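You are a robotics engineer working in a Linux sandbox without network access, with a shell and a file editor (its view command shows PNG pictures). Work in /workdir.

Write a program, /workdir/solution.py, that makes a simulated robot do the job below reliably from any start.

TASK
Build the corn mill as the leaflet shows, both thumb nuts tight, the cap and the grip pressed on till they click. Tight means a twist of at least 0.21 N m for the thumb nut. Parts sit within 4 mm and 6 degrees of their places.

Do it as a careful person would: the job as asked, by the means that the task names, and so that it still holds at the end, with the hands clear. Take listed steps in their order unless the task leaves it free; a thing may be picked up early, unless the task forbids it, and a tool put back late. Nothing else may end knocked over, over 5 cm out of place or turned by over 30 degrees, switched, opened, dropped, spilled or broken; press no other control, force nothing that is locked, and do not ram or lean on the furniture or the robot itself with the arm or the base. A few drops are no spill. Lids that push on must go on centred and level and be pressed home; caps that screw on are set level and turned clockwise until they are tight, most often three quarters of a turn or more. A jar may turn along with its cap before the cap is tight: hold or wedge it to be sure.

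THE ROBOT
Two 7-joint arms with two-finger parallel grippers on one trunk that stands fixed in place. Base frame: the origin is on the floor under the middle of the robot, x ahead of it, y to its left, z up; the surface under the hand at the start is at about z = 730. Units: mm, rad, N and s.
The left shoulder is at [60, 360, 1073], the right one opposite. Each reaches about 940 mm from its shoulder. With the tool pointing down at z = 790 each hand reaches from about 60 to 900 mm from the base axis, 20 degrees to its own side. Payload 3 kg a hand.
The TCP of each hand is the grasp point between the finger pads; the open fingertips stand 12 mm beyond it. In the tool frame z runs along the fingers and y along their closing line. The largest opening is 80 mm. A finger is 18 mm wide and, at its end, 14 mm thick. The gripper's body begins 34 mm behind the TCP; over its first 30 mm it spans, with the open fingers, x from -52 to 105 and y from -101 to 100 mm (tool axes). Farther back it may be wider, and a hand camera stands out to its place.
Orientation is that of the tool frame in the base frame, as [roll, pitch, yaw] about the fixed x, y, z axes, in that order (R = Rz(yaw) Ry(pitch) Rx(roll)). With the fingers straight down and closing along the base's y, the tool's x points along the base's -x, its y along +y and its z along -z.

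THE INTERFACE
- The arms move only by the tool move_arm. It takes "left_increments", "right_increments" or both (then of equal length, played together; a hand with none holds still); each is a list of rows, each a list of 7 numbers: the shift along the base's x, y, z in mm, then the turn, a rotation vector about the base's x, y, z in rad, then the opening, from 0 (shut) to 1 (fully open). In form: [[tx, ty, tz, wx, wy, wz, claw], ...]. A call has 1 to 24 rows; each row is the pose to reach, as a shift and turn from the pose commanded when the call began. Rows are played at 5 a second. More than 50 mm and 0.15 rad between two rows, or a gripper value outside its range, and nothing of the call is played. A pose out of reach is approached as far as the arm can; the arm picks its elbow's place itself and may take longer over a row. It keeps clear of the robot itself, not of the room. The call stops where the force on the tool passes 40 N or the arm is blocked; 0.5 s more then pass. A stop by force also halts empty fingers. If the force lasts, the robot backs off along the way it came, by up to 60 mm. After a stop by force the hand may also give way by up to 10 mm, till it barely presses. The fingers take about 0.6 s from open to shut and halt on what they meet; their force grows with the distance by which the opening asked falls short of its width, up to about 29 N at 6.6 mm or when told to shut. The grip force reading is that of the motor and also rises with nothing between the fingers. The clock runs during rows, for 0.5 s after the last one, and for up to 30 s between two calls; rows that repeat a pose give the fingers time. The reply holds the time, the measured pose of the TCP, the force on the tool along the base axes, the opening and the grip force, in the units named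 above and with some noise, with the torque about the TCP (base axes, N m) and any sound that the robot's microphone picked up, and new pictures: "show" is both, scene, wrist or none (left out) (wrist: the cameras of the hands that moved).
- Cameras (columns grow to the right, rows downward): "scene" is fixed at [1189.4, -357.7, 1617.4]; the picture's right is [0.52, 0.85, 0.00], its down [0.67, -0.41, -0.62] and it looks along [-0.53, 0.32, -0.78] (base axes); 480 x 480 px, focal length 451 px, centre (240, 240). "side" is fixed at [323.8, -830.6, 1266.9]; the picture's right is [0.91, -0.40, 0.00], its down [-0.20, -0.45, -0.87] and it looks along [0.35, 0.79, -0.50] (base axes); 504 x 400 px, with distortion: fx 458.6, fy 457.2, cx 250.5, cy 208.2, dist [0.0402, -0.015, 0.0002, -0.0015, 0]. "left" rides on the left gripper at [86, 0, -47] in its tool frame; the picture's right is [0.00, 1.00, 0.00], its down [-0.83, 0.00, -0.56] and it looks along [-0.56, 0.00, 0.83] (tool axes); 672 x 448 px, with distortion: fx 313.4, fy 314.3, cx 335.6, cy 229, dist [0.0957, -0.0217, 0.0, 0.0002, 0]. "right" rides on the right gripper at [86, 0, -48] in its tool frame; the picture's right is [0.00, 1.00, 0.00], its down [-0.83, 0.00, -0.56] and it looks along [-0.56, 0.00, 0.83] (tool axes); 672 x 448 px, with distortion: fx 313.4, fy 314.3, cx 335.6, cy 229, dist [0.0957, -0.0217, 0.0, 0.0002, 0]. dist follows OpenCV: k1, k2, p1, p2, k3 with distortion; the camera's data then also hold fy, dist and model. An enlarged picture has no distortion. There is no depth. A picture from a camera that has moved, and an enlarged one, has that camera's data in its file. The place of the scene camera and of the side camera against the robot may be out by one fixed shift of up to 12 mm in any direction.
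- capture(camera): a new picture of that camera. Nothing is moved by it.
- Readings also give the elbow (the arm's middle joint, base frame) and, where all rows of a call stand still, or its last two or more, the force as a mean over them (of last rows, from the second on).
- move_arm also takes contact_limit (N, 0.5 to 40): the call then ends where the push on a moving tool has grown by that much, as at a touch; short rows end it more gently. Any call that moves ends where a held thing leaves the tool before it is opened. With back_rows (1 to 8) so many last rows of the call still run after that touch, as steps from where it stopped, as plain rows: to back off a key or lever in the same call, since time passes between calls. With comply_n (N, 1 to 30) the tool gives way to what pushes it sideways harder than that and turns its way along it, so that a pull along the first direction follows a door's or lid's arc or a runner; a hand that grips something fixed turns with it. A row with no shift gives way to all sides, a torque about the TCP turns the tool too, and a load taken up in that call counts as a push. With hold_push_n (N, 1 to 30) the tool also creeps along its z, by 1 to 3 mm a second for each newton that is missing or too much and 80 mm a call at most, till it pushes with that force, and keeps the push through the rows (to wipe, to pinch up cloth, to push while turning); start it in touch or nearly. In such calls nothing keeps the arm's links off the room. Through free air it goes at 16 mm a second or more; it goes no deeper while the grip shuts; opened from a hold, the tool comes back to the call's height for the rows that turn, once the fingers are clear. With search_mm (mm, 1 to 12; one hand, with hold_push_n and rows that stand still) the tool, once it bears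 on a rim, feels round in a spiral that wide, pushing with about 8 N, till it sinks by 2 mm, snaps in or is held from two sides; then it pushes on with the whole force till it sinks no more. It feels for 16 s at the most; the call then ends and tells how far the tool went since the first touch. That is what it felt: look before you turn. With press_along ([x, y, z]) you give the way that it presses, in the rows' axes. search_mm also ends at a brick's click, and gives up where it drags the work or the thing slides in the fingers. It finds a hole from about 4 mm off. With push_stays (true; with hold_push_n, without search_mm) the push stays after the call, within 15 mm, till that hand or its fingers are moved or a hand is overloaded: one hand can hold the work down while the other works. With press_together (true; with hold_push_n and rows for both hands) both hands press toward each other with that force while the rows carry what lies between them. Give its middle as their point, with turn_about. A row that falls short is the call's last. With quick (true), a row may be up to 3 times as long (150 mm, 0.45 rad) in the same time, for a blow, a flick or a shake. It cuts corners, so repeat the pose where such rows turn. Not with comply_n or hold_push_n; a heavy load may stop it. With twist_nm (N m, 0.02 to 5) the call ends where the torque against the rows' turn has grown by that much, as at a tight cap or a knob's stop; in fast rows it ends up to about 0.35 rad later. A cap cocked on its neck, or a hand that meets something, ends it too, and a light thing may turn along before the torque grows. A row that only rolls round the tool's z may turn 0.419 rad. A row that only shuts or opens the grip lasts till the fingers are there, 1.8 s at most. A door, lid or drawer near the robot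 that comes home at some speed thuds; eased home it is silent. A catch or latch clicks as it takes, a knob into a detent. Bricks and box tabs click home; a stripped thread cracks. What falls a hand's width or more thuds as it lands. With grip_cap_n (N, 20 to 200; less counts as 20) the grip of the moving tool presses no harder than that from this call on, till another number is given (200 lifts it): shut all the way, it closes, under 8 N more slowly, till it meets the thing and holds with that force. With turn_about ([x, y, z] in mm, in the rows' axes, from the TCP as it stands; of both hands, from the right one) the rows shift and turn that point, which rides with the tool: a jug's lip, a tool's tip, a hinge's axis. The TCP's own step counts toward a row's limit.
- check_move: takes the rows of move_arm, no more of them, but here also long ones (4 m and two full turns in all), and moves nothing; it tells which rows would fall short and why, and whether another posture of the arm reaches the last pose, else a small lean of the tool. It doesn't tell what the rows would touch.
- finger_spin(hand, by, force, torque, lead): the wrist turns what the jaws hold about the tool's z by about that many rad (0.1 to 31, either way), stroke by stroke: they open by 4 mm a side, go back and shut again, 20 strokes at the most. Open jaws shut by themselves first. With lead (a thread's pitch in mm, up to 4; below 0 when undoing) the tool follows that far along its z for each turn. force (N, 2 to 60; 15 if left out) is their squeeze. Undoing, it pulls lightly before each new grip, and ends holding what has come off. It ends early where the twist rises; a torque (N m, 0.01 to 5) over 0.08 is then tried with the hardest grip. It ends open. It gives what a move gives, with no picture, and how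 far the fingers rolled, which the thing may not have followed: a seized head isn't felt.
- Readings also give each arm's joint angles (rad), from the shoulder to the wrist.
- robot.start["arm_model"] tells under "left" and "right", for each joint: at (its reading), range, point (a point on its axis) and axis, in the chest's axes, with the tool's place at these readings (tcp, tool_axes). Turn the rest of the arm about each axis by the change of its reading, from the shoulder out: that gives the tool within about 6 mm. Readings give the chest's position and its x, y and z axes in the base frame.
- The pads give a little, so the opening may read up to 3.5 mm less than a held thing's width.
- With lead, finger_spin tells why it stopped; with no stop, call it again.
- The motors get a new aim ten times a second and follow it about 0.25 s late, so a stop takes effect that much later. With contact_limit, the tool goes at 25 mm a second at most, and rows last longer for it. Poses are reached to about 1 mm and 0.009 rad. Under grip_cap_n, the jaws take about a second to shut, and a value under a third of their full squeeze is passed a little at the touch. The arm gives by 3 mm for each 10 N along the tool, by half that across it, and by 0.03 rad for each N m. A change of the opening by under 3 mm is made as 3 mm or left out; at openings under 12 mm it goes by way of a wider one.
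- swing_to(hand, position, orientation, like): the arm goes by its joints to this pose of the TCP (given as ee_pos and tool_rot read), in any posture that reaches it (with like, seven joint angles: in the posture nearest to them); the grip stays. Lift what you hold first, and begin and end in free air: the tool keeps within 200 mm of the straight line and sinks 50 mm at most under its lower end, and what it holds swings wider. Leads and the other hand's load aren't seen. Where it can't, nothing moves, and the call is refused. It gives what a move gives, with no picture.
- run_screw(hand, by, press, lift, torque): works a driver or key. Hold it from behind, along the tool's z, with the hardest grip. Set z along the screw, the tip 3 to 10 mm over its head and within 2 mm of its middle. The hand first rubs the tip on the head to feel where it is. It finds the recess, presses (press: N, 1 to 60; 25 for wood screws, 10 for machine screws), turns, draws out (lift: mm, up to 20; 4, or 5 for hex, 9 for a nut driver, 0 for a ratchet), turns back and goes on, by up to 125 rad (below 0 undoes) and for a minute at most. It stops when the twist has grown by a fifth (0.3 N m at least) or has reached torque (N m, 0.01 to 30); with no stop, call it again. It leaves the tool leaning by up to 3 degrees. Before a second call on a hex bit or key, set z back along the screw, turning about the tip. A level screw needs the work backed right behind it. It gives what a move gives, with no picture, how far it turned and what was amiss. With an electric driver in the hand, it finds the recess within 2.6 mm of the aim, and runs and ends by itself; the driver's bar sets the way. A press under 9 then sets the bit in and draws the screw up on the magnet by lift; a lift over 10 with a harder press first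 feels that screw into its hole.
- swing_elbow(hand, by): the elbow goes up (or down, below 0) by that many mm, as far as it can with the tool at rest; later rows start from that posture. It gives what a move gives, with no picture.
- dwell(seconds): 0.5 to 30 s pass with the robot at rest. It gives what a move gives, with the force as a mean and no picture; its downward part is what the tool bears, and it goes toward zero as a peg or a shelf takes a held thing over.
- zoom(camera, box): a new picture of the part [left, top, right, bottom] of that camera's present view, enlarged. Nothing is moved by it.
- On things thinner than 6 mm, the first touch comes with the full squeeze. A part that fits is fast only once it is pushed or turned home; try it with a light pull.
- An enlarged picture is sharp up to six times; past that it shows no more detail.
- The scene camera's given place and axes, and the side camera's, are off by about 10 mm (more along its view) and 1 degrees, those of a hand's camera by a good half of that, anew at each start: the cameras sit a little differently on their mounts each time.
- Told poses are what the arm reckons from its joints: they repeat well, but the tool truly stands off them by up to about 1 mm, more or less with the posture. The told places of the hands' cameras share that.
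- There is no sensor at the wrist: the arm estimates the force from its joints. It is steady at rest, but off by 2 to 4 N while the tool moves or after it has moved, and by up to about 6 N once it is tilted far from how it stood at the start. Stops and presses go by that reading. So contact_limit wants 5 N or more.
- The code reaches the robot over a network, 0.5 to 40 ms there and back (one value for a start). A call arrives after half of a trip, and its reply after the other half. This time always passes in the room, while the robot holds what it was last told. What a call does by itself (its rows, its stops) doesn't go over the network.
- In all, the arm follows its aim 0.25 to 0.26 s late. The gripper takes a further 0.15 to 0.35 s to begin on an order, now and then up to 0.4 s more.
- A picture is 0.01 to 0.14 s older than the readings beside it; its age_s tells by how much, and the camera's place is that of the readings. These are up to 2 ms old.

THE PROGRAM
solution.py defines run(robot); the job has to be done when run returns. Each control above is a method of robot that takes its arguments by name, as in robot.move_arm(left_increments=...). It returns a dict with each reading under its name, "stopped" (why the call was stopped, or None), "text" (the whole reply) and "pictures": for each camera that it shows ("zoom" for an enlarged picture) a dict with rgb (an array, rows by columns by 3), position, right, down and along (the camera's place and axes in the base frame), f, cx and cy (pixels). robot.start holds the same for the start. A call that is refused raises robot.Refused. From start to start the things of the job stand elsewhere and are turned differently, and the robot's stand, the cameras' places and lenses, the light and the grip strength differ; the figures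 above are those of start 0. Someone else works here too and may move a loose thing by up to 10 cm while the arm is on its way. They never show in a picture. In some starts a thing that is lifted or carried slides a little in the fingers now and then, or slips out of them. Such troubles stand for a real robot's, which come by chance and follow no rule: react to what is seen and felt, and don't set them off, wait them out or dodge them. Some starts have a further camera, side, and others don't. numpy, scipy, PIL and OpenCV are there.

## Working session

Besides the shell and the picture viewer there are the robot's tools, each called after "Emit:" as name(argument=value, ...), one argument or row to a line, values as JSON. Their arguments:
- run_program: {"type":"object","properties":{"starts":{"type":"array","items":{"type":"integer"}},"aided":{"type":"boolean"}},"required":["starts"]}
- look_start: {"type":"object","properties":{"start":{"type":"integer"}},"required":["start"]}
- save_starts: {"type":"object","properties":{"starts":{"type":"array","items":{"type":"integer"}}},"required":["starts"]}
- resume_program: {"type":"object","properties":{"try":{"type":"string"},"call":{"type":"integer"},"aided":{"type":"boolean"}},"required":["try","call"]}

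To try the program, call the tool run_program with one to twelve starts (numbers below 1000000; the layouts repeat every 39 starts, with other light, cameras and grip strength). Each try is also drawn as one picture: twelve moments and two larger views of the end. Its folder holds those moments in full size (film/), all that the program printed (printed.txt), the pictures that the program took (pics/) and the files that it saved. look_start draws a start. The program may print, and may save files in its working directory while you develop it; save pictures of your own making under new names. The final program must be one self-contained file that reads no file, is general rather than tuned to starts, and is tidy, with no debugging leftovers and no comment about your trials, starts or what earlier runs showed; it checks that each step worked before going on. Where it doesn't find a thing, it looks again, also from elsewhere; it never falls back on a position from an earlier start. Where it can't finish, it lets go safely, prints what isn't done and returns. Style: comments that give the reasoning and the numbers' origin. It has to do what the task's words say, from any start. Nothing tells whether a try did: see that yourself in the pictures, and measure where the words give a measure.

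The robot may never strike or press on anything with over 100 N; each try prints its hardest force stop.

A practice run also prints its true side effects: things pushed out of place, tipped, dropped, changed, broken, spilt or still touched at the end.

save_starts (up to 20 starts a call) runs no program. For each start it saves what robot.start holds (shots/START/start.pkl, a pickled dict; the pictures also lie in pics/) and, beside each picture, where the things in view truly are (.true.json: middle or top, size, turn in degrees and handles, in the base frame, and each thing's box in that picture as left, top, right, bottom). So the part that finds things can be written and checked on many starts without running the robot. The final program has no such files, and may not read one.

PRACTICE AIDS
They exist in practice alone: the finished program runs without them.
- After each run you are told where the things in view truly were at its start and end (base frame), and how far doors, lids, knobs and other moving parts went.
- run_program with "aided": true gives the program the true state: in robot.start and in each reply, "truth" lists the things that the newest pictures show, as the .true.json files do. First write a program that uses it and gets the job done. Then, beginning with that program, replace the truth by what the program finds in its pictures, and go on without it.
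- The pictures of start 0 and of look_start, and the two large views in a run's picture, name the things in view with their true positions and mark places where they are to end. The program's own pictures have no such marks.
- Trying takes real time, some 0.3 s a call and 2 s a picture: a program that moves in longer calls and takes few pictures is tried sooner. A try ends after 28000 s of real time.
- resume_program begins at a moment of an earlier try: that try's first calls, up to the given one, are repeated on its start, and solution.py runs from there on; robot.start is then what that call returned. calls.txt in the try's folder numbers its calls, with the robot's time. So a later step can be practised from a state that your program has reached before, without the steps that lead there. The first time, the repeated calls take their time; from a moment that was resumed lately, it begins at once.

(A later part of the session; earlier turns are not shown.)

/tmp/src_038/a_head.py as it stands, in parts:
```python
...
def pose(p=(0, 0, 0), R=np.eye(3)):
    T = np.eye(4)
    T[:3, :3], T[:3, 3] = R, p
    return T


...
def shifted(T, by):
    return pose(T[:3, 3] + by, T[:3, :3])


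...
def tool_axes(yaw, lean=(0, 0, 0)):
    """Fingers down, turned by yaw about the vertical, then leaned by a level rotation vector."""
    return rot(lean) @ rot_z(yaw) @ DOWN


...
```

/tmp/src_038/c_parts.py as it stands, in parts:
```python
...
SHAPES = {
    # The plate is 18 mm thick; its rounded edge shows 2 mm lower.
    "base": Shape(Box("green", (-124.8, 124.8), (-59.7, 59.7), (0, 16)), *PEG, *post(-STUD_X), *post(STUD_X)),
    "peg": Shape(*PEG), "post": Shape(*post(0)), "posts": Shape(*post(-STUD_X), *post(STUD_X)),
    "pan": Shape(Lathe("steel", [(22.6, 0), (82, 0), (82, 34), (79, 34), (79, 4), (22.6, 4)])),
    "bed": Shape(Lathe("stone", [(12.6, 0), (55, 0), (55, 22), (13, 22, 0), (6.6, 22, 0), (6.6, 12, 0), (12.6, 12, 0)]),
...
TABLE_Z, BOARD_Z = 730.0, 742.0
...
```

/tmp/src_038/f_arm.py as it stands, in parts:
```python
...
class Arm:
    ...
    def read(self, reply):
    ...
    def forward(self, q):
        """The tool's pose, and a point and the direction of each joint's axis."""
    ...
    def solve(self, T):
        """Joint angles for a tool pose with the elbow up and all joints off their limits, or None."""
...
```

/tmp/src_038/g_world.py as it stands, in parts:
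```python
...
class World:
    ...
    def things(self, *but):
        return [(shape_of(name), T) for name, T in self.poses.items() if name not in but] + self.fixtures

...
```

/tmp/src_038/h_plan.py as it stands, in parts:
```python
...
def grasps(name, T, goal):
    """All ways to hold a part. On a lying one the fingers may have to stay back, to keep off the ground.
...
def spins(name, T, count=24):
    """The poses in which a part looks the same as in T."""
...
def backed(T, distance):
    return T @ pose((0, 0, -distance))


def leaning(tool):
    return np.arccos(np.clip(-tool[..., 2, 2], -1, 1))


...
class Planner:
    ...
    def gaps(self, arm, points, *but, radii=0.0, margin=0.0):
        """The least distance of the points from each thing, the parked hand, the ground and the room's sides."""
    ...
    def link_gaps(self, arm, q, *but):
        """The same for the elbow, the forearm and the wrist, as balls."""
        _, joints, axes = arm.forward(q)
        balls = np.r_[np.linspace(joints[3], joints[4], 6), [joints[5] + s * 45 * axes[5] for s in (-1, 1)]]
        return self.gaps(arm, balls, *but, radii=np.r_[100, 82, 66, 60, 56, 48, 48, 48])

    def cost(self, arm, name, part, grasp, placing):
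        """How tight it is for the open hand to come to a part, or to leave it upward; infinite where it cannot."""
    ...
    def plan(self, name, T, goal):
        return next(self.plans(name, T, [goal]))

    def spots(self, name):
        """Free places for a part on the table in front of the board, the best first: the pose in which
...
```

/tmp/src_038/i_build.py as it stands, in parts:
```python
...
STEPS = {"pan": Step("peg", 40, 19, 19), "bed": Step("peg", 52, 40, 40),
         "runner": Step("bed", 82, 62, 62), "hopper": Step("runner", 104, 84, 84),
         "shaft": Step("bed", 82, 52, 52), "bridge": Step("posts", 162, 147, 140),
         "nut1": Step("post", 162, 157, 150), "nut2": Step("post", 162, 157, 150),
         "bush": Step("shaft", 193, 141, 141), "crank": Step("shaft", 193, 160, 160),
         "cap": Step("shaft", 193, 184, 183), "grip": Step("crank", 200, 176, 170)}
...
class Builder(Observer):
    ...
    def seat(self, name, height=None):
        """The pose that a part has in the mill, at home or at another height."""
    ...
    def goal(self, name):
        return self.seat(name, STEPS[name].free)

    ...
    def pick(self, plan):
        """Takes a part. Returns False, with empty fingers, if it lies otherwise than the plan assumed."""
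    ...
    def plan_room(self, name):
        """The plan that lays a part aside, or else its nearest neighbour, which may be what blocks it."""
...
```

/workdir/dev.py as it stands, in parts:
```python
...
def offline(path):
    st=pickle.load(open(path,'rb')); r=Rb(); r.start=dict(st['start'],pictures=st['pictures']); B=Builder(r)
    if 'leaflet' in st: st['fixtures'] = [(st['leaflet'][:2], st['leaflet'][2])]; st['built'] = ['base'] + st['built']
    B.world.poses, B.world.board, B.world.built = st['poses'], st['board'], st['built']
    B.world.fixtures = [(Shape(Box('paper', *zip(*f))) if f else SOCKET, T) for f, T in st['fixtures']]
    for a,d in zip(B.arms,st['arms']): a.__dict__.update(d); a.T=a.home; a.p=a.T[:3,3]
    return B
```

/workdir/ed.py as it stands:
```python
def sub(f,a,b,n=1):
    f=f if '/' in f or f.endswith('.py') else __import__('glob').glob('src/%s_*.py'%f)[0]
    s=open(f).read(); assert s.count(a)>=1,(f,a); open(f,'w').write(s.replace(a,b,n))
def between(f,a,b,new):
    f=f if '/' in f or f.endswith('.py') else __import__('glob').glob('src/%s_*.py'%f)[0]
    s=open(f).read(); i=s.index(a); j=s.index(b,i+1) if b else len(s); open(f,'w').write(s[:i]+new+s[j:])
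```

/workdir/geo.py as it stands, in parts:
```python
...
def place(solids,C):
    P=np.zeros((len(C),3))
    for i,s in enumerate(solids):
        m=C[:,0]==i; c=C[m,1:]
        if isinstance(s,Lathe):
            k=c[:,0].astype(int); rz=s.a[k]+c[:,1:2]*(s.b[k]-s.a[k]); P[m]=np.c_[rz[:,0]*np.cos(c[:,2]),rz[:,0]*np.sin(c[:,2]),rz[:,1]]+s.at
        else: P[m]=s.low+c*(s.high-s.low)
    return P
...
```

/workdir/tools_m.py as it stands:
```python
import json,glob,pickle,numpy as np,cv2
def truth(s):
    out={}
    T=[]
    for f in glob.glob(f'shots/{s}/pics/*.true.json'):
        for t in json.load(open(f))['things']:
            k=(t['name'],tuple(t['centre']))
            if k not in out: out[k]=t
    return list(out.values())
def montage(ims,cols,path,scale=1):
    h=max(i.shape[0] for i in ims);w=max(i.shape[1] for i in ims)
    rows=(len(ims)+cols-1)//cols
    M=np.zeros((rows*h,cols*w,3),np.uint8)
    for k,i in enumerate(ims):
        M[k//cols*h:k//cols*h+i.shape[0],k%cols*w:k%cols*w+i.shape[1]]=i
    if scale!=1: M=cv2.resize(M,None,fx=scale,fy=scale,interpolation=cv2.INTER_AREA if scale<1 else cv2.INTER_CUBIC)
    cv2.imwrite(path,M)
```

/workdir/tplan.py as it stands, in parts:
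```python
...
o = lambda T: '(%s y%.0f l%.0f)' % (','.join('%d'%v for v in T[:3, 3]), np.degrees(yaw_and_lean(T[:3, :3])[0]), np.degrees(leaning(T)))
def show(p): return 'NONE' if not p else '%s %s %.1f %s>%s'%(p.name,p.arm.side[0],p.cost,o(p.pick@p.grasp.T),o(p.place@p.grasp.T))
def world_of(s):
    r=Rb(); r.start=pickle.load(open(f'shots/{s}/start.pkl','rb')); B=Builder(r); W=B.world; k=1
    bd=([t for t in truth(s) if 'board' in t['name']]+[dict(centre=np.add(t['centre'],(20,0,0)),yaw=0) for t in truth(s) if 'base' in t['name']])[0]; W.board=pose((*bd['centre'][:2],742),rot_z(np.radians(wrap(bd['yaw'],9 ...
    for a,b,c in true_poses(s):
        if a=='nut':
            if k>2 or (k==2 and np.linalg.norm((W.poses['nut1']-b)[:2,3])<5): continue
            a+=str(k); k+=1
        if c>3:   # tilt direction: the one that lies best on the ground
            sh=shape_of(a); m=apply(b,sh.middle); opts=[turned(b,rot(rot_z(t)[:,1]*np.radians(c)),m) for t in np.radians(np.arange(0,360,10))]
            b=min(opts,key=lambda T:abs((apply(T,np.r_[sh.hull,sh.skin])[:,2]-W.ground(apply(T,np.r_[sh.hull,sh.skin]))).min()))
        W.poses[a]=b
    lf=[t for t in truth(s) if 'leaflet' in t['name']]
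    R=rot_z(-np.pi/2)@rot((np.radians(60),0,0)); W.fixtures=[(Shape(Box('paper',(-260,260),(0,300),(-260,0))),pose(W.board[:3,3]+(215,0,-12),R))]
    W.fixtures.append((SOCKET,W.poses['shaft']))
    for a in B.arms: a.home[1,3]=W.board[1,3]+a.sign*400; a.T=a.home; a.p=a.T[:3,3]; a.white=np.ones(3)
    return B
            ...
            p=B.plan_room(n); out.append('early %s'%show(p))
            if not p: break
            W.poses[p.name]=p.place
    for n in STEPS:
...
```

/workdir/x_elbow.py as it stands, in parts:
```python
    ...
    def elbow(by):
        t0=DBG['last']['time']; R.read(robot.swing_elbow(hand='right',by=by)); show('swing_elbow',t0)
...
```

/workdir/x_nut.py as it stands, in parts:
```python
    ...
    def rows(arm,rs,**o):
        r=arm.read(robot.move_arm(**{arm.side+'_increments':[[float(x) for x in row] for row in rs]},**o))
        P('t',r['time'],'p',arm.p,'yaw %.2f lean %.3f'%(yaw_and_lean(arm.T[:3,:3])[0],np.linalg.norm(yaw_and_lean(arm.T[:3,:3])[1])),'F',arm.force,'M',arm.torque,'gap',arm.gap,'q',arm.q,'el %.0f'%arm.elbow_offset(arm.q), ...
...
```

View /workdir/m1.png

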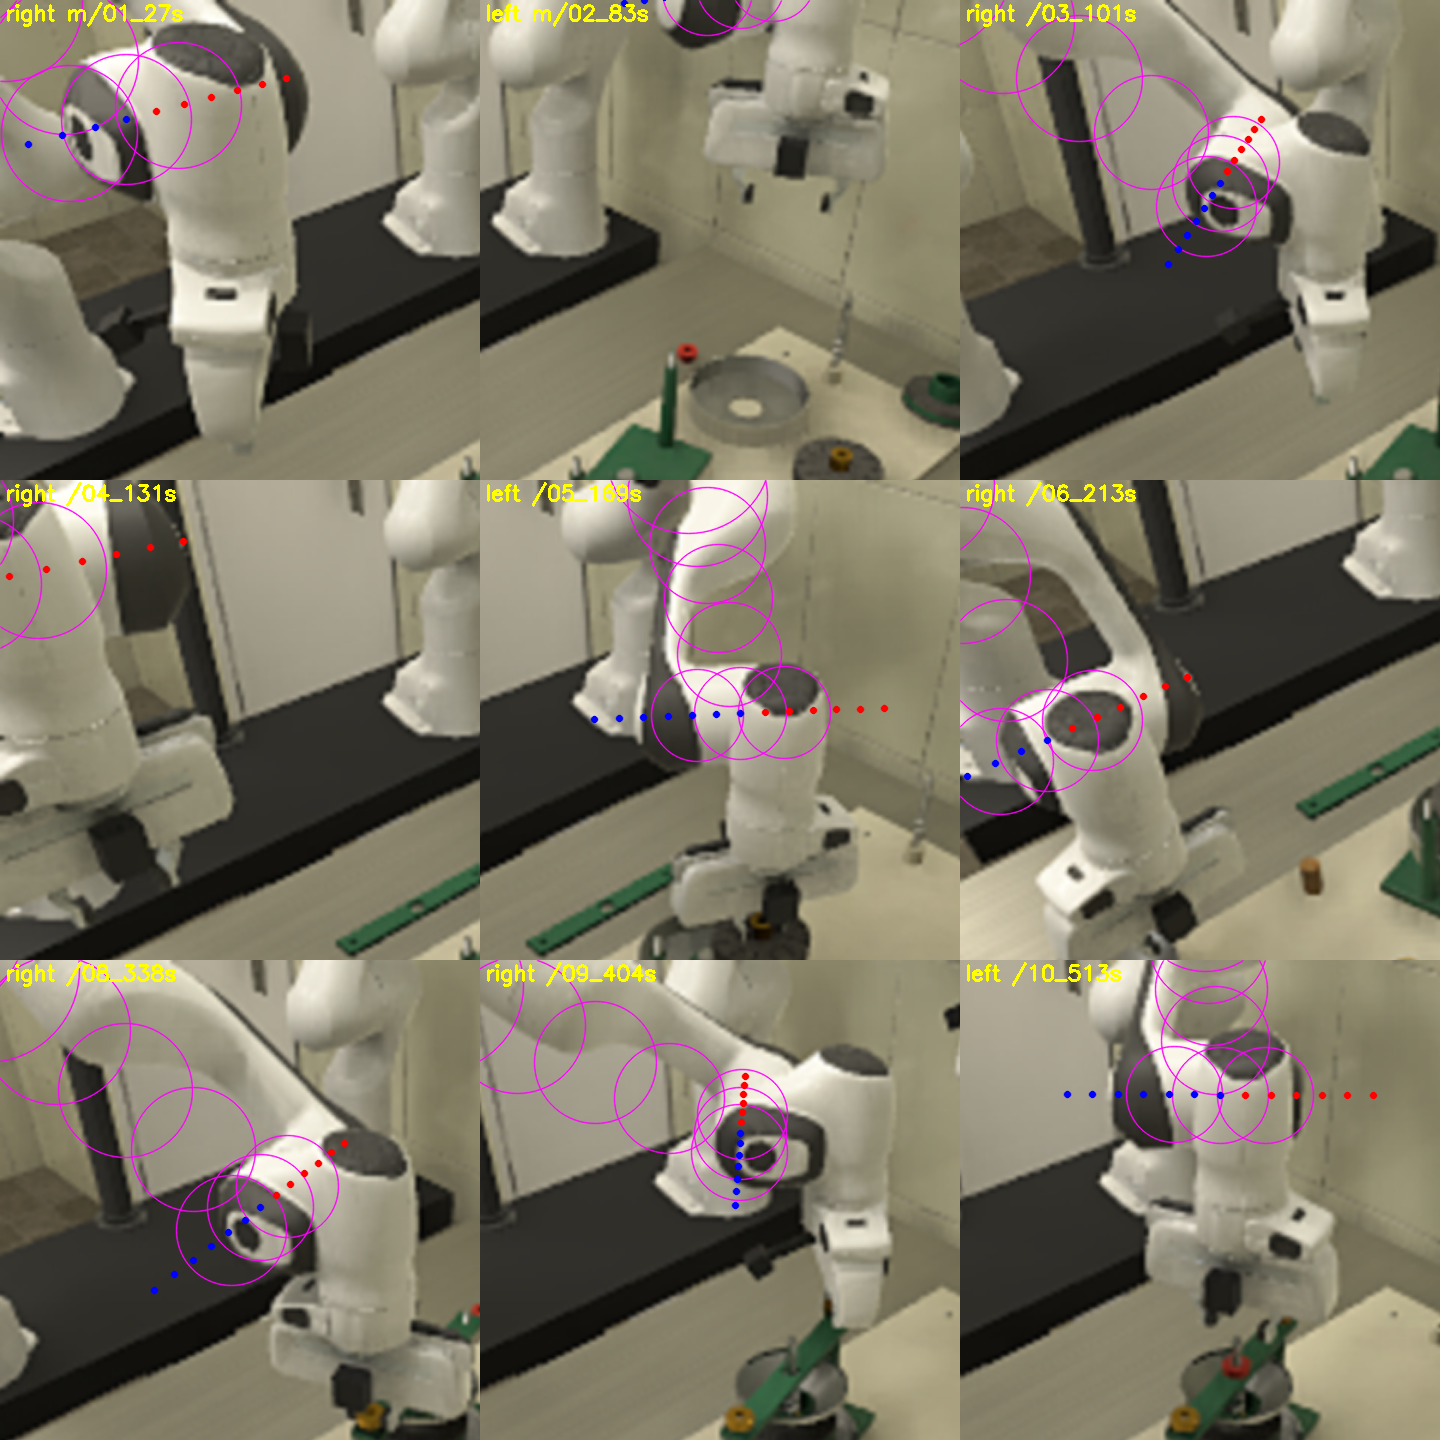

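```bash
cd /workdir && python3 - <<'EOF'
from ed import sub
sub('f','''    def elbow_offset(self, q):
''','''    def links(self, q):
        """The elbow, the forearm and the wrist as balls: their middles and radii. Toward the wrist the forearm
        swerves to the side of the other arm, and it ends 130 mm from its own axis there."""
        _, joints, axes = self.forward(q)
        along, inward, radii = np.array([(0, 0, 100), (0.2, 0, 82), (0.4, 0, 66), (0.6, 0, 60), (0.8, 0, 56), (1, -10, 50),
                                         (0.6, 50, 52), (0.8, 70, 52), (1, 35, 54), (1, 80, 56)]).T
        return joints[3] + np.outer(along, joints[4] - joints[3]) - self.sign * np.outer(inward, axes[5]), radii

    def elbow_offset(self, q):
''')
sub('h','''        """The same for the elbow, the forearm and the wrist, as balls."""
        _, joints, axes = arm.forward(q)
        balls = np.r_[np.linspace(joints[3], joints[4], 6), [joints[5] + s * 45 * axes[5] for s in (-1, 1)]]
        return self.gaps(arm, balls, *but, radii=np.r_[100, 82, 66, 60, 56, 48, 48, 48])
''','''        """The same for an arm's links."""
        balls, radii = arm.links(q)
        return self.gaps(arm, balls, *but, radii=radii)
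''')
sub('h','''        q = arm.solve(T) if gaps.min() > 0.3 else None
        if q is None or arm.solve(shifted(T, 50 * way)) is None:
            return np.inf
        links = self.link_gaps(arm, q, name)
        if links.min() < 5:
''','''        q = arm.solve(T) if gaps.min() > 0.3 else None
        q_back = None if q is None else arm.solve(shifted(T, 50 * way))
        if q_back is None:
            return np.inf
        links = np.minimum(self.link_gaps(arm, q, name), self.link_gaps(arm, q_back, name))
        if links.min() < 5:
''')
sub('h','''        return min(self.gaps(arm, points, arm.held).min(), points[:, 2].min() - BOARD_Z - 40)
''','''        room = min(self.gaps(arm, points, arm.held).min(), points[:, 2].min() - BOARD_Z - 40)
        q = arm.solve(T) if leaning(T) > 0.1 else None  # a leaning tool brings the wrist down to the mill's height
        if q is not None:
            balls, radii = arm.links(q)
            room = min(room, (self.world.room(balls, self.world.things(arm.held)) - radii).min())
        return room
''')
EOF
cat > /tmp/b.py <<'EOF'
def balls(arm,q): return arm.links(q)
EOF
python3 tlink.py 034_start50 /tmp/b.py >/dev/null; cat > t193.py <<'EOF'
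from tplan import *
B=world_of(37); W=B.world
for n in list(STEPS)[:10]: W.poses[n]=B.seat(n); W.built.append(n)
arm=B.arms[1]
for p,y,l in (((813,-121,813),24,(5,-11,0)),((795,-121,804),-169,(7,-35,0))):
    S=pose(p,tool_axes(np.radians(y),np.radians(l)))
    for d in (0,20,40,55,60):
        T=backed(S,-d); q=arm.solve(T); names=[n for n in W.poses if n!='cap']+['leaflet','socket','hand','ground','wall','counter']
        g=B.planner.link_gaps(arm,q,'cap'); print(T[:3,3].round(),[(names[k],round(g[k])) for k in np.argsort(g)[:3]])
print(show(B.planner.plan('cap',W.poses['cap'],B.goal('cap'))))
EOF
OMP_NUM_THREADS=1 python3 t193.py
```

```text
[ 813. -121.  813.] [('nut2', 36), ('base', 41), ('bridge', 53)]
[ 817. -119.  793.] [('nut2', 17), ('base', 22), ('bridge', 33)]
[ 821. -118.  774.] [('nut2', -2), ('base', 5), ('bridge', 14)]
[ 823. -116.  759.] [('nut2', -15), ('base', -7), ('bridge', 0)]
[ 824. -116.  754.] [('nut2', -19), ('base', -11), ('bridge', -4)]
[ 795. -121.  804.] [('bridge', 36), ('nut2', 43), ('base', 48)]
[ 806. -119.  788.] [('bridge', 22), ('nut2', 30), ('base', 34)]
[ 818. -116.  772.] [('bridge', 10), ('nut2', 19), ('base', 20)]
[ 826. -115.  759.] [('bridge', 3), ('base', 9), ('nut2', 14)]
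[ 829. -114.  755.] [('bridge', 1), ('base', 5), ('nut2', 12)]
cap r 3.4 (826,-119,760 y-113 l36)>(651,23,944 y-45 l36)
```

View /workdir/m1.png

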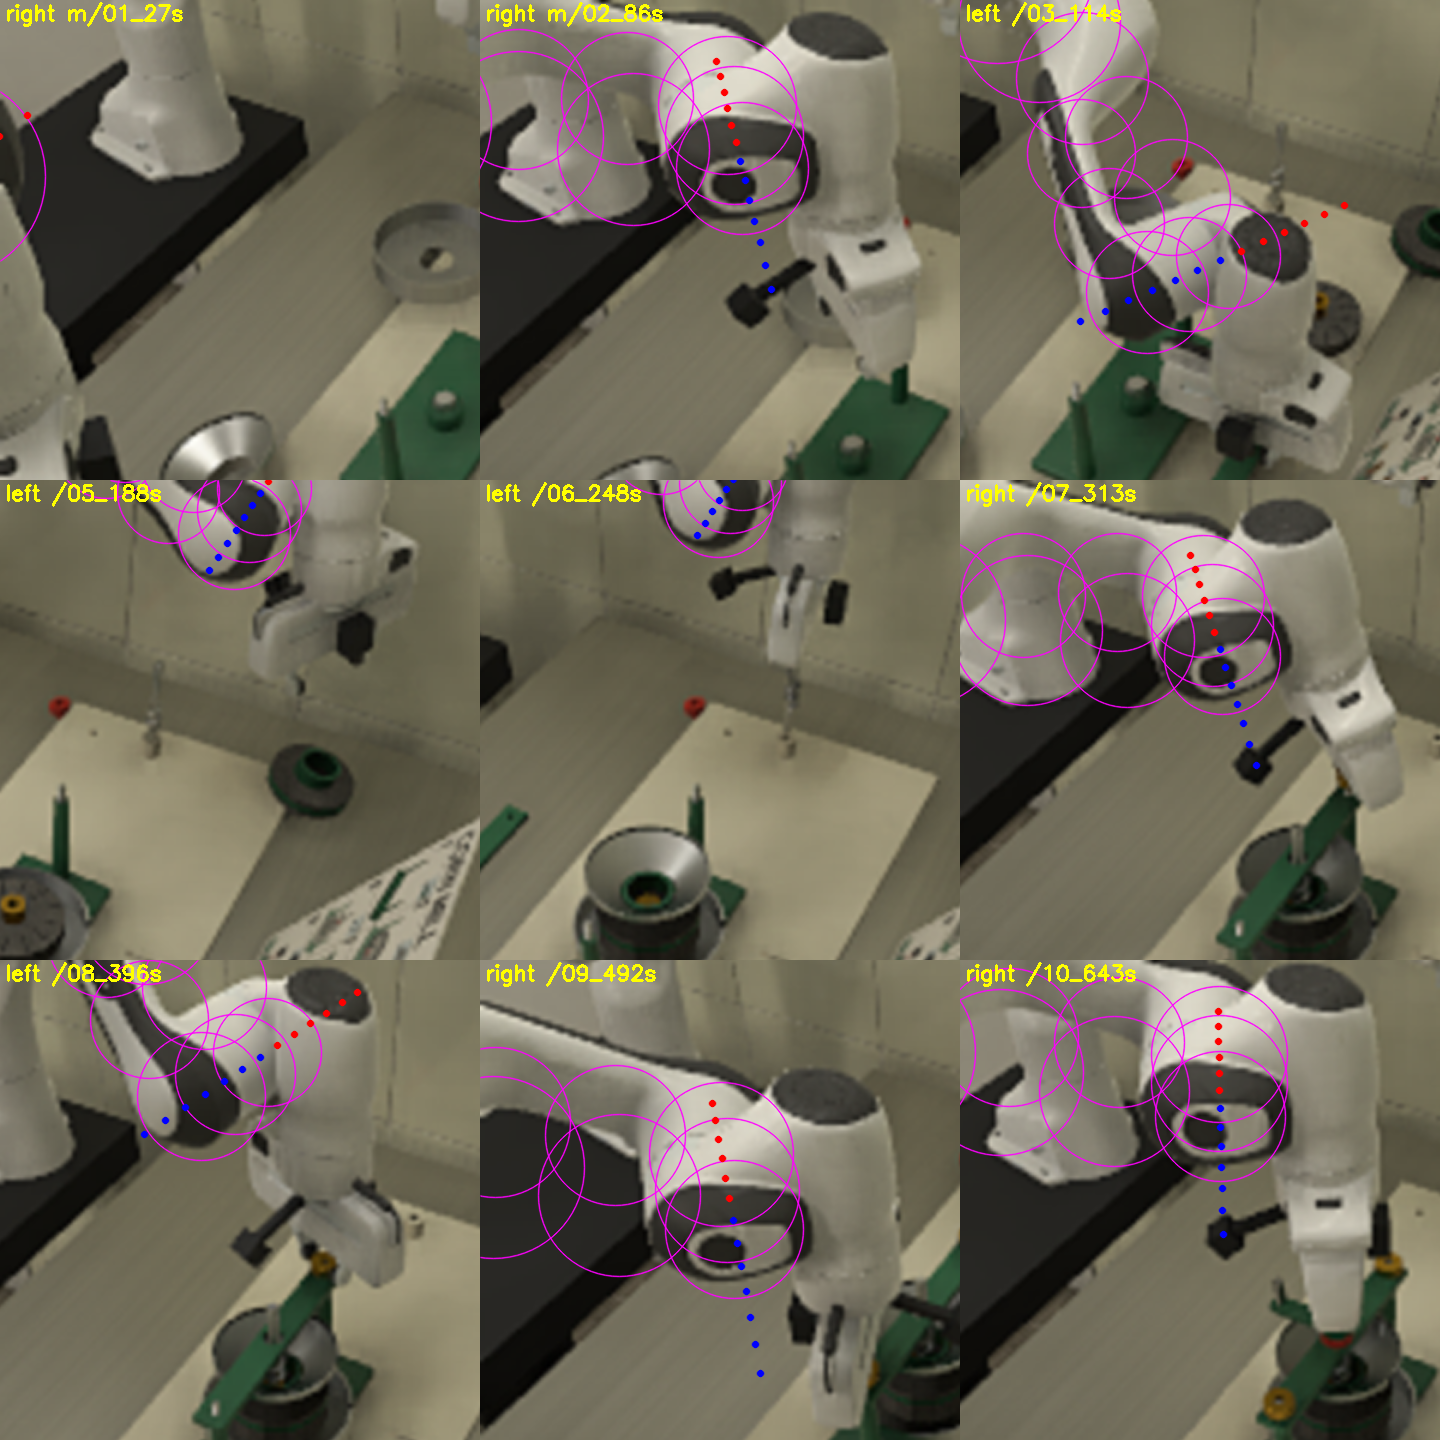

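```bash
cd /workdir && export OMP_NUM_THREADS=1 OPENBLAS_NUM_THREADS=1; (timeout 500 python3 tplan.py $(seq 0 2 38) > /tmp/tp_a.txt 2>&1 &) ; timeout 500 python3 tplan.py $(seq 1 2 37) > /tmp/tp_b.txt 2>&1; sleep 15; sort -n /tmp/tp_a.txt /tmp/tp_b.txt | sed -E 's/early bridge ([lr] [0-9.]+) \([^)]*\)>\([^)]*\)/eB \1/' | cut -c1-420
```

```text
0 15s eB r 1.9
1 15s eB r 2.2
2 17s eB l 1.9 | t0 bridge r 2.6 (405,25,745 y90 l0)>(600,25,904 y90 l0) | t0 grip r 2.7 (509,-15,776 y26 l24)>(534,24,952 y30 l24)
3 14s eB r 1.3 | t0 cap l 3.4 (692,26,760 y-162 l24)>(598,-24,944 y-30 l24)
4 15s eB r 2.5 | ** nut2 t90 aside nut2 r 2.8 (671,-481,756 y-70 l0)>(455,-325,755 y45 l0) | t90 nut2 r 3.2 (447,-317,747 y135 l36)>(648,-135,917 y60 l54)
5 10s eB r 1.4
6 16s eB r 3.2 | early nut1 r 1.3 (739,-16,758 y174 l0)>(385,225,746 y60 l0)
7 14s eB r 2.5
8 11s eB r 1.3
9 12s eB r 1.4
10 10s eB l 1.3 | t0 cap r 2.9 (686,-61,760 y168 l24)>(598,24,944 y30 l24)
11 18s eB l 1.5 | t11 runner l 1.4 (854,497,778 y24 l14)>(649,76,842 y-60 l24)
12 17s eB l 1.7 | ** grip t90 aside grip r 1.6 (521,-356,745 y-60 l0)>(399,-169,746 y135 l0) | t90 grip r 3.6 (396,-166,745 y135 l27)>(535,121,951 y75 l63)
13 16s eB r 1.3 | ** grip t89 aside grip r 2.1 (495,-499,745 y-80 l1)>(406,-325,745 y-0 l15) | t90 grip r 3.6 (405,-312,745 y90 l27)>(534,-28,951 y60 l63)
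14 36s eB l 9.6
15 16s eB r 2.5 | t0 cap r 2.5 (647,-189,760 y100 l24)>(648,-25,944 y30 l24)
16 16s eB r 2.5 | ** grip t90 aside grip r 3.3 (876,-302,748 y10 l14)>(447,-325,748 y180 l14) | t90 grip l 5.2 (442,-325,745 y180 l27)>(584,-21,951 y-60 l63)
17 14s eB r 2.5
18 13s eB r 1.4 | t0 nut1 l 2.5 (693,101,760 y-166 l24)>(598,134,917 y-45 l24) | t0 cap r 1.9 (701,-136,760 y-6 l24)>(600,26,944 y60 l24)
19 12s eB r 1.4
20 10s eB r 1.4
21 17s eB l 3.1 | early cap l 1.4 (691,-26,758 y-168 l0)>(405,-325,746 y-0 l0) | ** nut2 t90 aside nut2 r 3.3 (486,-481,755 y-110 l0)>(372,-222,755 y45 l15) | t90 nut2 r 3.2 (362,-217,747 y135 l36)>(598,-135,917 y60 l54)
22 25s eB r 2.5 | ** grip t90 aside grip r 2.7 (884,-375,748 y-180 l14)>(447,-325,748 y-0 l14) | t90 grip l 5.2 (442,-325,745 y180 l27)>(584,-21,951 y-60 l63)
23 15s eB l 2.5 | early crank l 0.9 (497,-22,768 y-8 l0)>(420,-190,756 y-90 l0) | t0 nut1 r 2.1 (631,-138,760 y73 l24)>(648,131,917 y45 l24)
24 16s eB l 2.5
25 16s eB r 1.3 | t89 grip r 3.5 (418,-236,745 y40 l26)>(534,-28,951 y60 l63)
26 11s eB r 1.4 | t17 crank r 4.5 (521,-448,753 y54 l16)>(599,25,918 y-180 l12)
27 17s eB r 2.5
28 17s eB l 1.8
29 27s eB l 4.5 | t90 grip r 3.6 (528,-149,745 y-0 l27)>(634,71,951 y60 l63)
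30 10s eB r 1.3
31 15s eB l 1.5 | t11 runner l 1.4 (846,503,778 y50 l13)>(644,67,842 y-61 l24)
32 13s eB r 1.3
33 10s eB r 1.3
35 18s eB l 2.5
37 21s eB l 2.5 | t0 cap r 3.4 (826,-119,760 y-113 l36)>(651,23,944 y-45 l36) | t90 grip r 3.6 (473,-208,745 y-10 l27)>(584,21,951 y60 l63)
```

```bash
cd /workdir && export OMP_NUM_THREADS=1 OPENBLAS_NUM_THREADS=1; tail -3 /tmp/tp_a.txt | cut -c1-400; python3 - <<'EOF'
s=open('tplan.py').read()
s=s.replace("def world_of(s):","""def lgap(B,p):
    out=[]
    for T in (p.pick@p.grasp.T,p.place@p.grasp.unrolled):
        q=p.arm.solve(T); names=[n for n in B.world.poses if n!=p.name]+['leaflet','socket','hand','ground','wall','counter']
        g=B.planner.link_gaps(p.arm,q,p.name); k=g.argmin()
        if g[k]<25: out.append('LINK %s %s %d'%(p.name,names[k],g[k]))
    return out
def world_of(s):""",1)
s=s.replace("            if not p: break\n            W.poses[p.name]=p.place","            if not p: break\n            out+=lgap(B,p); W.poses[p.name]=p.place")
s=s.replace("        W.poses[n]=B.seat(n); W.built","        if p: out+=lgap(B,p)\n        W.poses[n]=B.seat(n); W.built")
open('tplan.py','w').write(s)
EOF
(timeout 560 python3 tplan.py $(seq 0 2 36) > /tmp/tp_a.txt 2>&1 &) ; timeout 560 python3 tplan.py $(seq 1 2 37) 38 > /tmp/tp_b.txt 2>&1; while pgrep -f tplan.py >/dev/null; do sleep 2; done; sort -n /tmp/tp_a.txt /tmp/tp_b.txt | python3 -c "
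import sys
for l in sys.stdin:
    k=[p.strip() for p in l.split('|') if 'LINK' in p or 'NONE' in p]
    if k: print(l.split()[0],k)
"
```

```text
30 10s early bridge r 1.3 (735,-25,763 y90 l0)>(405,25,743 y90 l0)
32 13s early bridge r 1.3 (735,-25,763 y90 l0)>(405,-25,743 y90 l0)
34 49s early bridge l 9.6 (834,67,768 y89 l24)>(435,-17,748 y-91 l24) | ** nut2 t52 aside nut2 r 2.1 (902,-307,750 y180 l24)>(497,-275,748 y-0 l14) | t90 nut2 l 4.4 (494,-275,747 y180 l45)>(697,-83,917 y15 l45) | ** crank t21 aside crank r 1.3 (676,-387,779 y-73 l21)>(505,-240,756 y-45 l0)
1 ['LINK nut1 base 19']
2 ['LINK nut1 base 14']
4 ['LINK cap nut2 22']
5 ['LINK nut1 base 20']
7 ['LINK cap nut2 21']
11 ['LINK cap nut2 22']
12 ['LINK cap nut2 24']
13 ['LINK nut1 base 20']
14 ['LINK bridge base 5']
16 ['LINK nut1 base 19']
17 ['LINK nut1 base 24', 'LINK cap nut2 22']
22 ['LINK cap nut2 22']
26 ['LINK crank counter 7']
27 ['LINK nut1 base 19']
28 ['LINK cap nut2 11']
29 ['LINK bridge base 23']
30 ['LINK nut1 base 20']
33 ['LINK nut1 base 22']
34 ['LINK bridge base 5']
38 ['LINK nut1 base 18']
```

```bash
cd /workdir && export OMP_NUM_THREADS=1 OPENBLAS_NUM_THREADS=1; cat > tgap.py <<'EOF'
from dev import *
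import re,sys
for run in sys.argv[1:]:
    sts=sorted(glob.glob(f'runs/{run}/state_*.pkl')); 
    if not sts: continue
    Bs=[(int(re.search(r'state_(\d+)',s)[1]),s) for s in sts]; cache={}; worst={}
    for l in open(f'runs/{run}/moves.log'):
        m=re.search(r'^(\d+) \w+ (\w) .* q (\[.*?\]) elbow.* t ([\d.]+)',l); n=int(m[1]); c=[b for b in Bs if b[0]<=n]
        if not c: continue
        s=c[-1][1]
        if s not in cache: cache={s:offline(s)}
        B=cache[s]; arm=B.arms[m[2]=='r']; q=np.array(eval(m[3])); name=s.split('_')[-1][:-4]
        names=[k for k in B.world.poses if k!=name]+['leaflet','socket','hand','ground','wall','counter']
        g=B.planner.link_gaps(arm,q,name); k=g.argmin()
        q0=arm.solve(arm.forward(q)[0]); g0=B.planner.link_gaps(arm,q0,name)[k] if q0 is not None else np.nan
        key=(name,names[k])
        if g[k]<20 and g[k]<worst.get(key,(99,))[0]: worst[key]=(round(g[k]),'plan %.0f'%g0,n,m[2])
    print(run,worst)
EOF
python3 tgap.py $(ls runs | grep -E '^(029|030|032|033|034|035)'); grep -h "==== pick bridge" runs/033_start73/log.txt runs/033_start68/log.txt runs/032_start34/log.txt
```

```text
029_start0 {}
029_start12 {}
029_start14 {('nut2', 'base'): (18, 'plan 15', 269, 'r')}
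029_start21 {('nut1', 'counter'): (4, 'plan 113', 276, 'r'), ('nut2', 'counter'): (-15, 'plan 113', 282, 'r')}
029_start26 {('cap', 'nut2'): (8, 'plan 6', 381, 'r')}
029_start4 {}
030_start11 {('nut2', 'base'): (15, 'plan 15', 272, 'r')}
030_start14 {('bridge', 'base'): (10, 'plan 11', 56, 'l'), ('nut2', 'base'): (17, 'plan 13', 247, 'r')}
030_start16 {('cap', 'nut2'): (10, 'plan 10', 351, 'r')}
030_start21 {}
030_start29 {('bridge', 'base'): (11, 'plan 11', 125, 'l')}
030_start3 {}
030_start34 {('bridge', 'base'): (10, 'plan 12', 56, 'l'), ('nut1', 'base'): (17, 'plan 12', 107, 'r')}
032_start34 {('bridge', 'base'): (2, 'plan 3', 58, 'l')}
033_start45 {}
033_start60 {}
033_start68 {}
033_start72 {('nut2', 'base'): (13, 'plan 22', 211, 'r')}
033_start73 {('bridge', 'base'): (2, 'plan 3', 57, 'l')}
033_start77 {}
034_start116 {('nut1', 'base'): (18, 'plan 19', 177, 'r')}
034_start40 {('nut2', 'nut1'): (10, 'plan 10', 205, 'r')}
034_start42 {}
034_start50 {('cap', 'nut2'): (5, 'plan 5', 325, 'r')}
034_start52 {('nut2', 'base'): (14, 'plan 20', 201, 'r')}
034_start75 {('cap', 'nut2'): (18, 'plan 18', 320, 'r')}
035_start15 {('nut1', 'base'): (8, 'plan 5', 273, 'r')}
035_start17 {('nut2', 'base'): (11, 'plan 9', 413, 'r')}
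035_start20 {}
035_start23 {}
035_start5 {}
035_start7 {}
[ 51 226s] ==== pick bridge left cost 8.14 pick [835.  51. 763.] yaw -91 lean 13 place [435.  52. 743.] yaw -90 lean 13
[180 646s] ==== pick bridge right cost 1.55 pick [438.  25. 745.] yaw 89 lean 0 place [700.  25. 904.] yaw 90 lean 0
[ 51 232s] ==== pick bridge left cost 4.44 pick [833.  74. 764.] yaw -91 lean 11 place [436.  76. 743.] yaw -90 lean 11
[188 682s] ==== pick bridge left cost 1.54 pick [436.  78. 745.] yaw -89 lean 0 place [701.  75. 904.] yaw -90 lean 0
[ 52   1s] ==== pick bridge left cost 0.00 pick [835.  52. 764.] yaw -90 lean 13 place [836.  52. 764.] yaw -90 lean 0
```

```bash
cd /workdir && export OMP_NUM_THREADS=1 OPENBLAS_NUM_THREADS=1; python3 - <<'EOF'
from ed import sub
sub('f','''        along, inward, radii = np.array([(0, 0, 100), (0.2, 0, 82), (0.4, 0, 66), (0.6, 0, 60), (0.8, 0, 56), (1, -10, 50),
                                         (0.6, 50, 52), (0.8, 70, 52), (1, 35, 54), (1, 80, 56)]).T
''','''        along, inward, radii = np.array([(0, 0, 100), (0.2, 0, 82), (0.4, 0, 66), (0.6, 0, 60), (0.8, 0, 56),
                                         (0.6, 50, 48), (0.8, 70, 48), (1, -10, 50), (1, 35, 50), (1, 80, 52)]).T
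''')
sub('h','''    def link_gaps(self, arm, q, *but):
''','''    def link_gaps(self, arm, q, *but, margin=0.0):
''')
sub('h','''radii=radii)
''','''radii=radii, margin=margin)
''')
sub('h','''        links = np.minimum(self.link_gaps(arm, q, name), self.link_gaps(arm, q_back, name))
''','''        # The posture is known roughly only, so the links want more room to spare.
        links = np.minimum(*(self.link_gaps(arm, each, name, margin=3 * margin) for each in (q, q_back)))
''')
EOF
(timeout 560 python3 tplan.py 14 29 28 2 > /tmp/tp_a.txt 2>&1 &) ; timeout 560 python3 tplan.py 34 37 26 11 > /tmp/tp_b.txt 2>&1; while pgrep -f tplan.py >/dev/null; do sleep 2; done; sort -n /tmp/tp_a.txt /tmp/tp_b.txt; python3 - <<'EOF'
from tplan import *
for run in ('033_start73','033_start68','030_start14'):
    f=[s for s in sorted(glob.glob(f'runs/{run}/state_*bridge.pkl'))][0]
    B=offline(f); print(run,show(B.plan_room('bridge')))
EOF
```

```text
2 12s early bridge l 1.9 (735,41,763 y-90 l0)>(405,41,743 y-90 l0) | t0 bridge r 2.6 (405,25,745 y90 l0)>(600,25,904 y90 l0) | LINK nut1 base 18 | t0 grip r 2.7 (509,-15,776 y26 l24)>(534,24,952 y30 l24)
11 13s early bridge l 1.5 (785,75,763 y-90 l0)>(385,75,743 y-90 l0) | t11 runner l 1.4 (854,497,778 y24 l14)>(649,76,842 y-60 l24)
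14 25s early bridge l 9.6 (834,67,768 y89 l24)>(505,-17,748 y-91 l24) | LINK bridge base 5
26 9s early bridge r 1.4 (735,25,763 y90 l0)>(405,75,743 y90 l0) | t17 crank r 4.5 (521,-448,753 y54 l16)>(599,25,918 y-180 l12) | LINK crank counter 7
28 11s early bridge l 1.7 (785,75,763 y-90 l0)>(420,125,743 y-90 l0) | LINK cap nut2 15
29 21s early bridge l 4.4 (834,75,762 y-90 l11)>(434,75,742 y-90 l11) | t90 grip r 3.6 (528,-149,745 y-0 l27)>(634,71,951 y60 l63)
34 36s early bridge l 9.6 (834,67,768 y89 l24)>(435,-17,748 y-91 l24) | LINK bridge base 5 | ** nut2 t52 aside nut2 r 2.0 (902,-307,750 y180 l24)>(497,-275,748 y-0 l14) | t90 nut2 l 4.4 (494,-275,747 y180 l45)>(697,-83,917 y15 l45) | ** crank t21 aside crank r 1.3 (676,-387,779 y-73 l21)>(505,-240,756 y-45 l0)
37 12s early bridge l 2.5 (784,25,765 y-90 l5)>(454,25,745 y-90 l5) | t0 cap r 3.2 (826,-117,759 y52 l12)>(649,24,943 y30 l12) | LINK cap nut2 10 | t90 grip r 3.6 (473,-208,745 y-10 l27)>(584,21,951 y60 l63)
033_start73 bridge l 9.9 (835,66,768 y88 l25)>(436,-18,748 y-91 l24)
033_start68 bridge l 4.3 (833,73,764 y-91 l11)>(435,76,742 y-90 l11)
030_start14 bridge l 8.9 (834,63,763 y-90 l11)>(504,66,742 y-90 l11)
```

```bash
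cd /workdir && export OMP_NUM_THREADS=1 OPENBLAS_NUM_THREADS=1; cat > tbr.py <<'EOF'
from tplan import *
for run in ('033_start73','030_start14'):
    f=[s for s in sorted(glob.glob(f'runs/{run}/state_*bridge.pkl'))][0]
    B=offline(f); T=B.world.poses['bridge']; spot=next(B.planner.spots('bridge'))[0]; rows=[]
    for g in grasps('bridge',T,spot):
        for arm in B.arms:
            for part in spins('bridge',T):
                c=B.planner.cost(arm,'bridge',part,g,False)
                if np.isfinite(c):
                    P=part@g.T; q=arm.solve(P); qb=arm.solve(backed(P,50)); L=B.planner.link_gaps(arm,q,'bridge'); Lb=B.planner.link_gaps(arm,qb,'bridge')
                    rows.append((c+g.cost,c,g.cost,arm.side,o(P),L.min().round(1),Lb.min().round(1),q[3].round(2),g.T[:3,2].round(2)))
    print(run,T[:3,3])
    for r in sorted(rows,key=lambda r:r[0])[:8]: print('  %.2f %.2f %.2f'%r[:3],*r[3:])
EOF
python3 tbr.py; grep -h "==== pick bridge" runs/030_start14/log.txt runs/030_start34/log.txt; grep -n "TROUBLE\|Trouble" runs/030_start14/log.txt runs/030_start34/log.txt runs/033_start73/log.txt | head
```

```text
033_start73 [835.3   23.26 749.82]
  8.66 2.83 5.83 left (835,66,768 y88 l25) 7.0 51.0 0.7 [-0.41 -0.08 -0.91]
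  9.19 3.36 5.83 left (835,66,768 y-92 l25) 7.0 51.0 0.7 [ 0.41  0.08 -0.91]
  9.42 3.51 5.90 left (835,55,768 y88 l36) 6.7 48.9 0.68 [-0.59 -0.07 -0.81]
  10.24 3.25 6.99 left (835,65,765 y88 l36) 12.6 54.0 0.71 [-0.59 -0.07 -0.81]
  10.34 2.76 7.59 left (835,67,768 y88 l36) 14.7 56.7 0.73 [-0.59 -0.07 -0.81]
030_start14 [835.03  23.38 750.62]
  8.00 3.55 4.46 left (834,63,763 y-90 l11) 5.2 49.6 0.66 [ 0.    0.19 -0.98]
  8.41 2.58 5.83 left (834,66,768 y89 l25) 6.0 50.5 0.74 [-0.41 -0.08 -0.91]
  8.87 3.04 5.83 left (834,66,768 y-91 l25) 6.0 50.5 0.74 [ 0.41  0.08 -0.91]
  10.01 3.02 6.99 left (834,65,766 y88 l36) 10.6 52.7 0.75 [-0.59 -0.07 -0.81]
  10.20 2.61 7.59 left (834,67,768 y88 l36) 12.7 55.4 0.77 [-0.59 -0.07 -0.81]
[ 51 225s] ==== pick bridge left cost 6.34 pick [834.  43. 768.] yaw -90 lean 13 place [505.  46. 748.] yaw -90 lean 0
[141 533s] ==== pick bridge left cost 1.85 pick [505.  27. 745.] yaw -90 lean 0 place [700.  24. 904.] yaw -90 lean 0
[ 51 234s] ==== pick bridge left cost 6.82 pick [835.  44. 769.] yaw -90 lean 13 place [437.  45. 748.] yaw -90 lean 0
runs/030_start14/log.txt:151:[211 1831s] Trouble: the right arm falls short
runs/030_start34/log.txt:30:[ 58 273s] Trouble: the bridge slipped out of the fingers
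runs/030_start34/log.txt:144:[196 837s] Trouble: there is no way to take the bridge
runs/030_start34/log.txt:153:[226 928s] Trouble: there is no way to take the bridge
runs/030_start34/log.txt:162:[256 1819s] Trouble: there is no way to take the bridge
runs/030_start34/log.txt:173:[288 1915s] Trouble: there is no way to take the bridge
runs/030_start34/log.txt:182:[318 2443s] Trouble: there is no way to take the bridge
runs/030_start34/log.txt:191:[348 2526s] Trouble: there is no way to take the bridge
runs/030_start34/log.txt:202:[380 2616s] Trouble: there is no way to take the bridge
runs/030_start34/log.txt:211:[410 2706s] Trouble: there is no way to take the bridge
```

```bash
cd /workdir && export OMP_NUM_THREADS=1 OPENBLAS_NUM_THREADS=1; python3 - <<'EOF'
from tplan import *
B=offline(sorted(glob.glob('runs/033_start73/state_*bridge.pkl'))[0]); arm=B.arms[0]; T=B.world.poses['bridge']; spot=next(B.planner.spots('bridge'))[0]
import re
for l in open('runs/033_start73/moves.log'):
    m=re.search(r'^(\d+) \w+ (\w) .* q (\[.*?\]) elbow.* t ([\d.]+)',l)
    if m[1] in ('56','57','58'):
        q=np.array(eval(m[3])); b,r=arm.links(q); print(m[1],q,(B.world.room(b,[(SHAPES['base'],B.world.poses['base'])])[0]-r).round(), b[-3:].round())
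print(B.world.poses['base'][:3,3])
for g in grasps('bridge',T,spot):
    for part in spins('bridge',T):
        P=part@g.T
        if abs(P[1,3]-52)<14 and 10<np.degrees(leaning(P))<14 and abs(P[1,2])<.02:
            q=arm.solve(P)
            if q is not None:
                b,r=arm.links(q); print(o(P),round(g.cost,2),(B.world.room(b,[(SHAPES['base'],B.world.poses['base'])])[0]-r).round(), B.planner.cost(arm,'bridge',part,g,False))
EOF
```

```text
56 [ 0.27  1.41  0.32  0.66 -0.48  0.92 -1.02] [100. 118. 134.  89.  26. 118.  71.   3.  20.  53.] [[721. 109. 949.]
 [698.  70. 944.]
 [675.  32. 939.]]
57 [ 0.27  1.4   0.32  0.68 -0.48  0.9  -1.01] [100. 118. 134.  90.  26. 119.  72.   2.  21.  54.] [[719. 107. 949.]
 [696.  69. 943.]
 [673.  31. 938.]]
58 [ 0.25  1.3   0.32  0.77 -0.48  0.92 -1.  ] [100. 118. 134. 140.  55. 152.  90.  34.  44.  69.] [[721. 108. 984.]
 [697.  70. 978.]
 [674.  32. 973.]]
[700.11  23.96 742.  ]
(834,51,762 y-91 l13) 2.98 [100. 118. 134.  91.  29. 121.  78.   4.  29.  55.] inf
(835,63,762 y-91 l11) 4.46 [100. 118. 134.  90.  27. 116.  71.   4.  24.  58.] inf
(834,63,762 y-91 l13) 4.67 [100. 118. 134.  96.  30. 122.  74.  -2.  20.  55.] inf
```

```bash
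cd /workdir && export OMP_NUM_THREADS=1 OPENBLAS_NUM_THREADS=1; python3 - <<'EOF'
from ed import sub
sub('f','(1, -10, 50)','(1, 0, 48)')
EOF
python3 tbr.py > /tmp/a.txt & timeout 300 python3 tplan.py 14 34 37; wait; cat /tmp/a.txt; python3 t193.py | head -5
```

```text
14 23s early bridge l 7.7 (834,53,762 y-90 l13)>(504,53,742 y-90 l13) | LINK bridge base 9
34 32s early bridge l 7.6 (834,53,762 y-90 l13)>(434,53,742 y-90 l13) | LINK bridge base 9 | ** nut2 t52 aside nut2 r 2.0 (902,-307,750 y180 l24)>(497,-275,748 y-0 l14) | t90 nut2 l 4.4 (494,-275,747 y180 l45)>(697,-83,917 y15 l45) | ** crank t21 aside crank r 1.3 (676,-387,779 y-73 l21)>(505,-240,756 y-45 l0)
37 10s early bridge l 2.5 (784,25,765 y-90 l5)>(454,25,745 y-90 l5) | t0 cap r 3.2 (826,-117,759 y52 l12)>(649,24,943 y30 l12) | LINK cap nut2 10 | t90 grip r 3.6 (473,-208,745 y-10 l27)>(584,21,951 y60 l63)
033_start73 [835.3   23.26 749.82]
  7.11 4.13 2.98 left (834,51,762 y-91 l13) 9.6 50.1 0.66 [ 0.    0.22 -0.97]
  8.40 3.94 4.46 left (835,63,762 y-91 l11) 8.5 51.6 0.63 [ 0.    0.19 -0.98]
  8.54 3.30 5.23 left (835,64,765 y88 l25) 5.7 50.3 0.67 [-0.41 -0.08 -0.91]
  8.63 2.79 5.83 left (835,66,768 y88 l25) 8.1 53.2 0.7 [-0.41 -0.08 -0.91]
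  9.15 3.32 5.83 left (835,66,768 y-92 l25) 8.2 53.2 0.7 [ 0.41  0.08 -0.91]
  9.16 3.93 5.23 left (835,64,765 y-92 l25) 5.8 50.4 0.67 [ 0.41  0.08 -0.91]
  9.39 3.49 5.90 left (835,55,768 y88 l36) 7.4 51.1 0.68 [-0.59 -0.07 -0.81]
  9.52 4.22 5.30 left (835,53,765 y88 l36) 5.2 48.3 0.65 [-0.59 -0.07 -0.81]
030_start14 [835.03  23.38 750.62]
  6.69 3.71 2.98 left (834,51,763 y-90 l13) 10.6 51.3 0.68 [ 0.    0.22 -0.97]
  7.36 5.86 1.50 left (834,24,765 y-91 l16) 7.0 43.8 0.56 [ 0.21  0.19 -0.96]
  7.41 5.90 1.50 left (834,24,765 y89 l16) 7.0 43.8 0.56 [-0.21 -0.19 -0.96]
  7.86 3.40 4.46 left (834,63,763 y-90 l11) 9.4 52.6 0.66 [ 0.    0.19 -0.98]
  8.36 2.53 5.83 left (834,66,768 y89 l25) 7.4 52.8 0.74 [-0.41 -0.08 -0.91]
  8.82 2.99 5.83 left (834,66,768 y-91 l25) 7.4 52.8 0.74 [ 0.41  0.08 -0.91]
  9.08 3.18 5.90 left (834,55,768 y88 l36) 5.8 50.1 0.72 [-0.59 -0.07 -0.81]
  10.01 3.02 6.99 left (834,65,766 y88 l36) 10.6 54.3 0.75 [-0.59 -0.07 -0.81]
[ 813. -121.  813.] [('nut2', 40), ('base', 45), ('bridge', 57)]
[ 817. -119.  793.] [('nut2', 21), ('base', 26), ('bridge', 37)]
[ 821. -118.  774.] [('nut2', 2), ('base', 9), ('bridge', 18)]
[ 823. -116.  759.] [('nut2', -11), ('base', -3), ('bridge', 4)]
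[ 824. -116.  754.] [('nut2', -15), ('base', -7), ('bridge', 0)]
```

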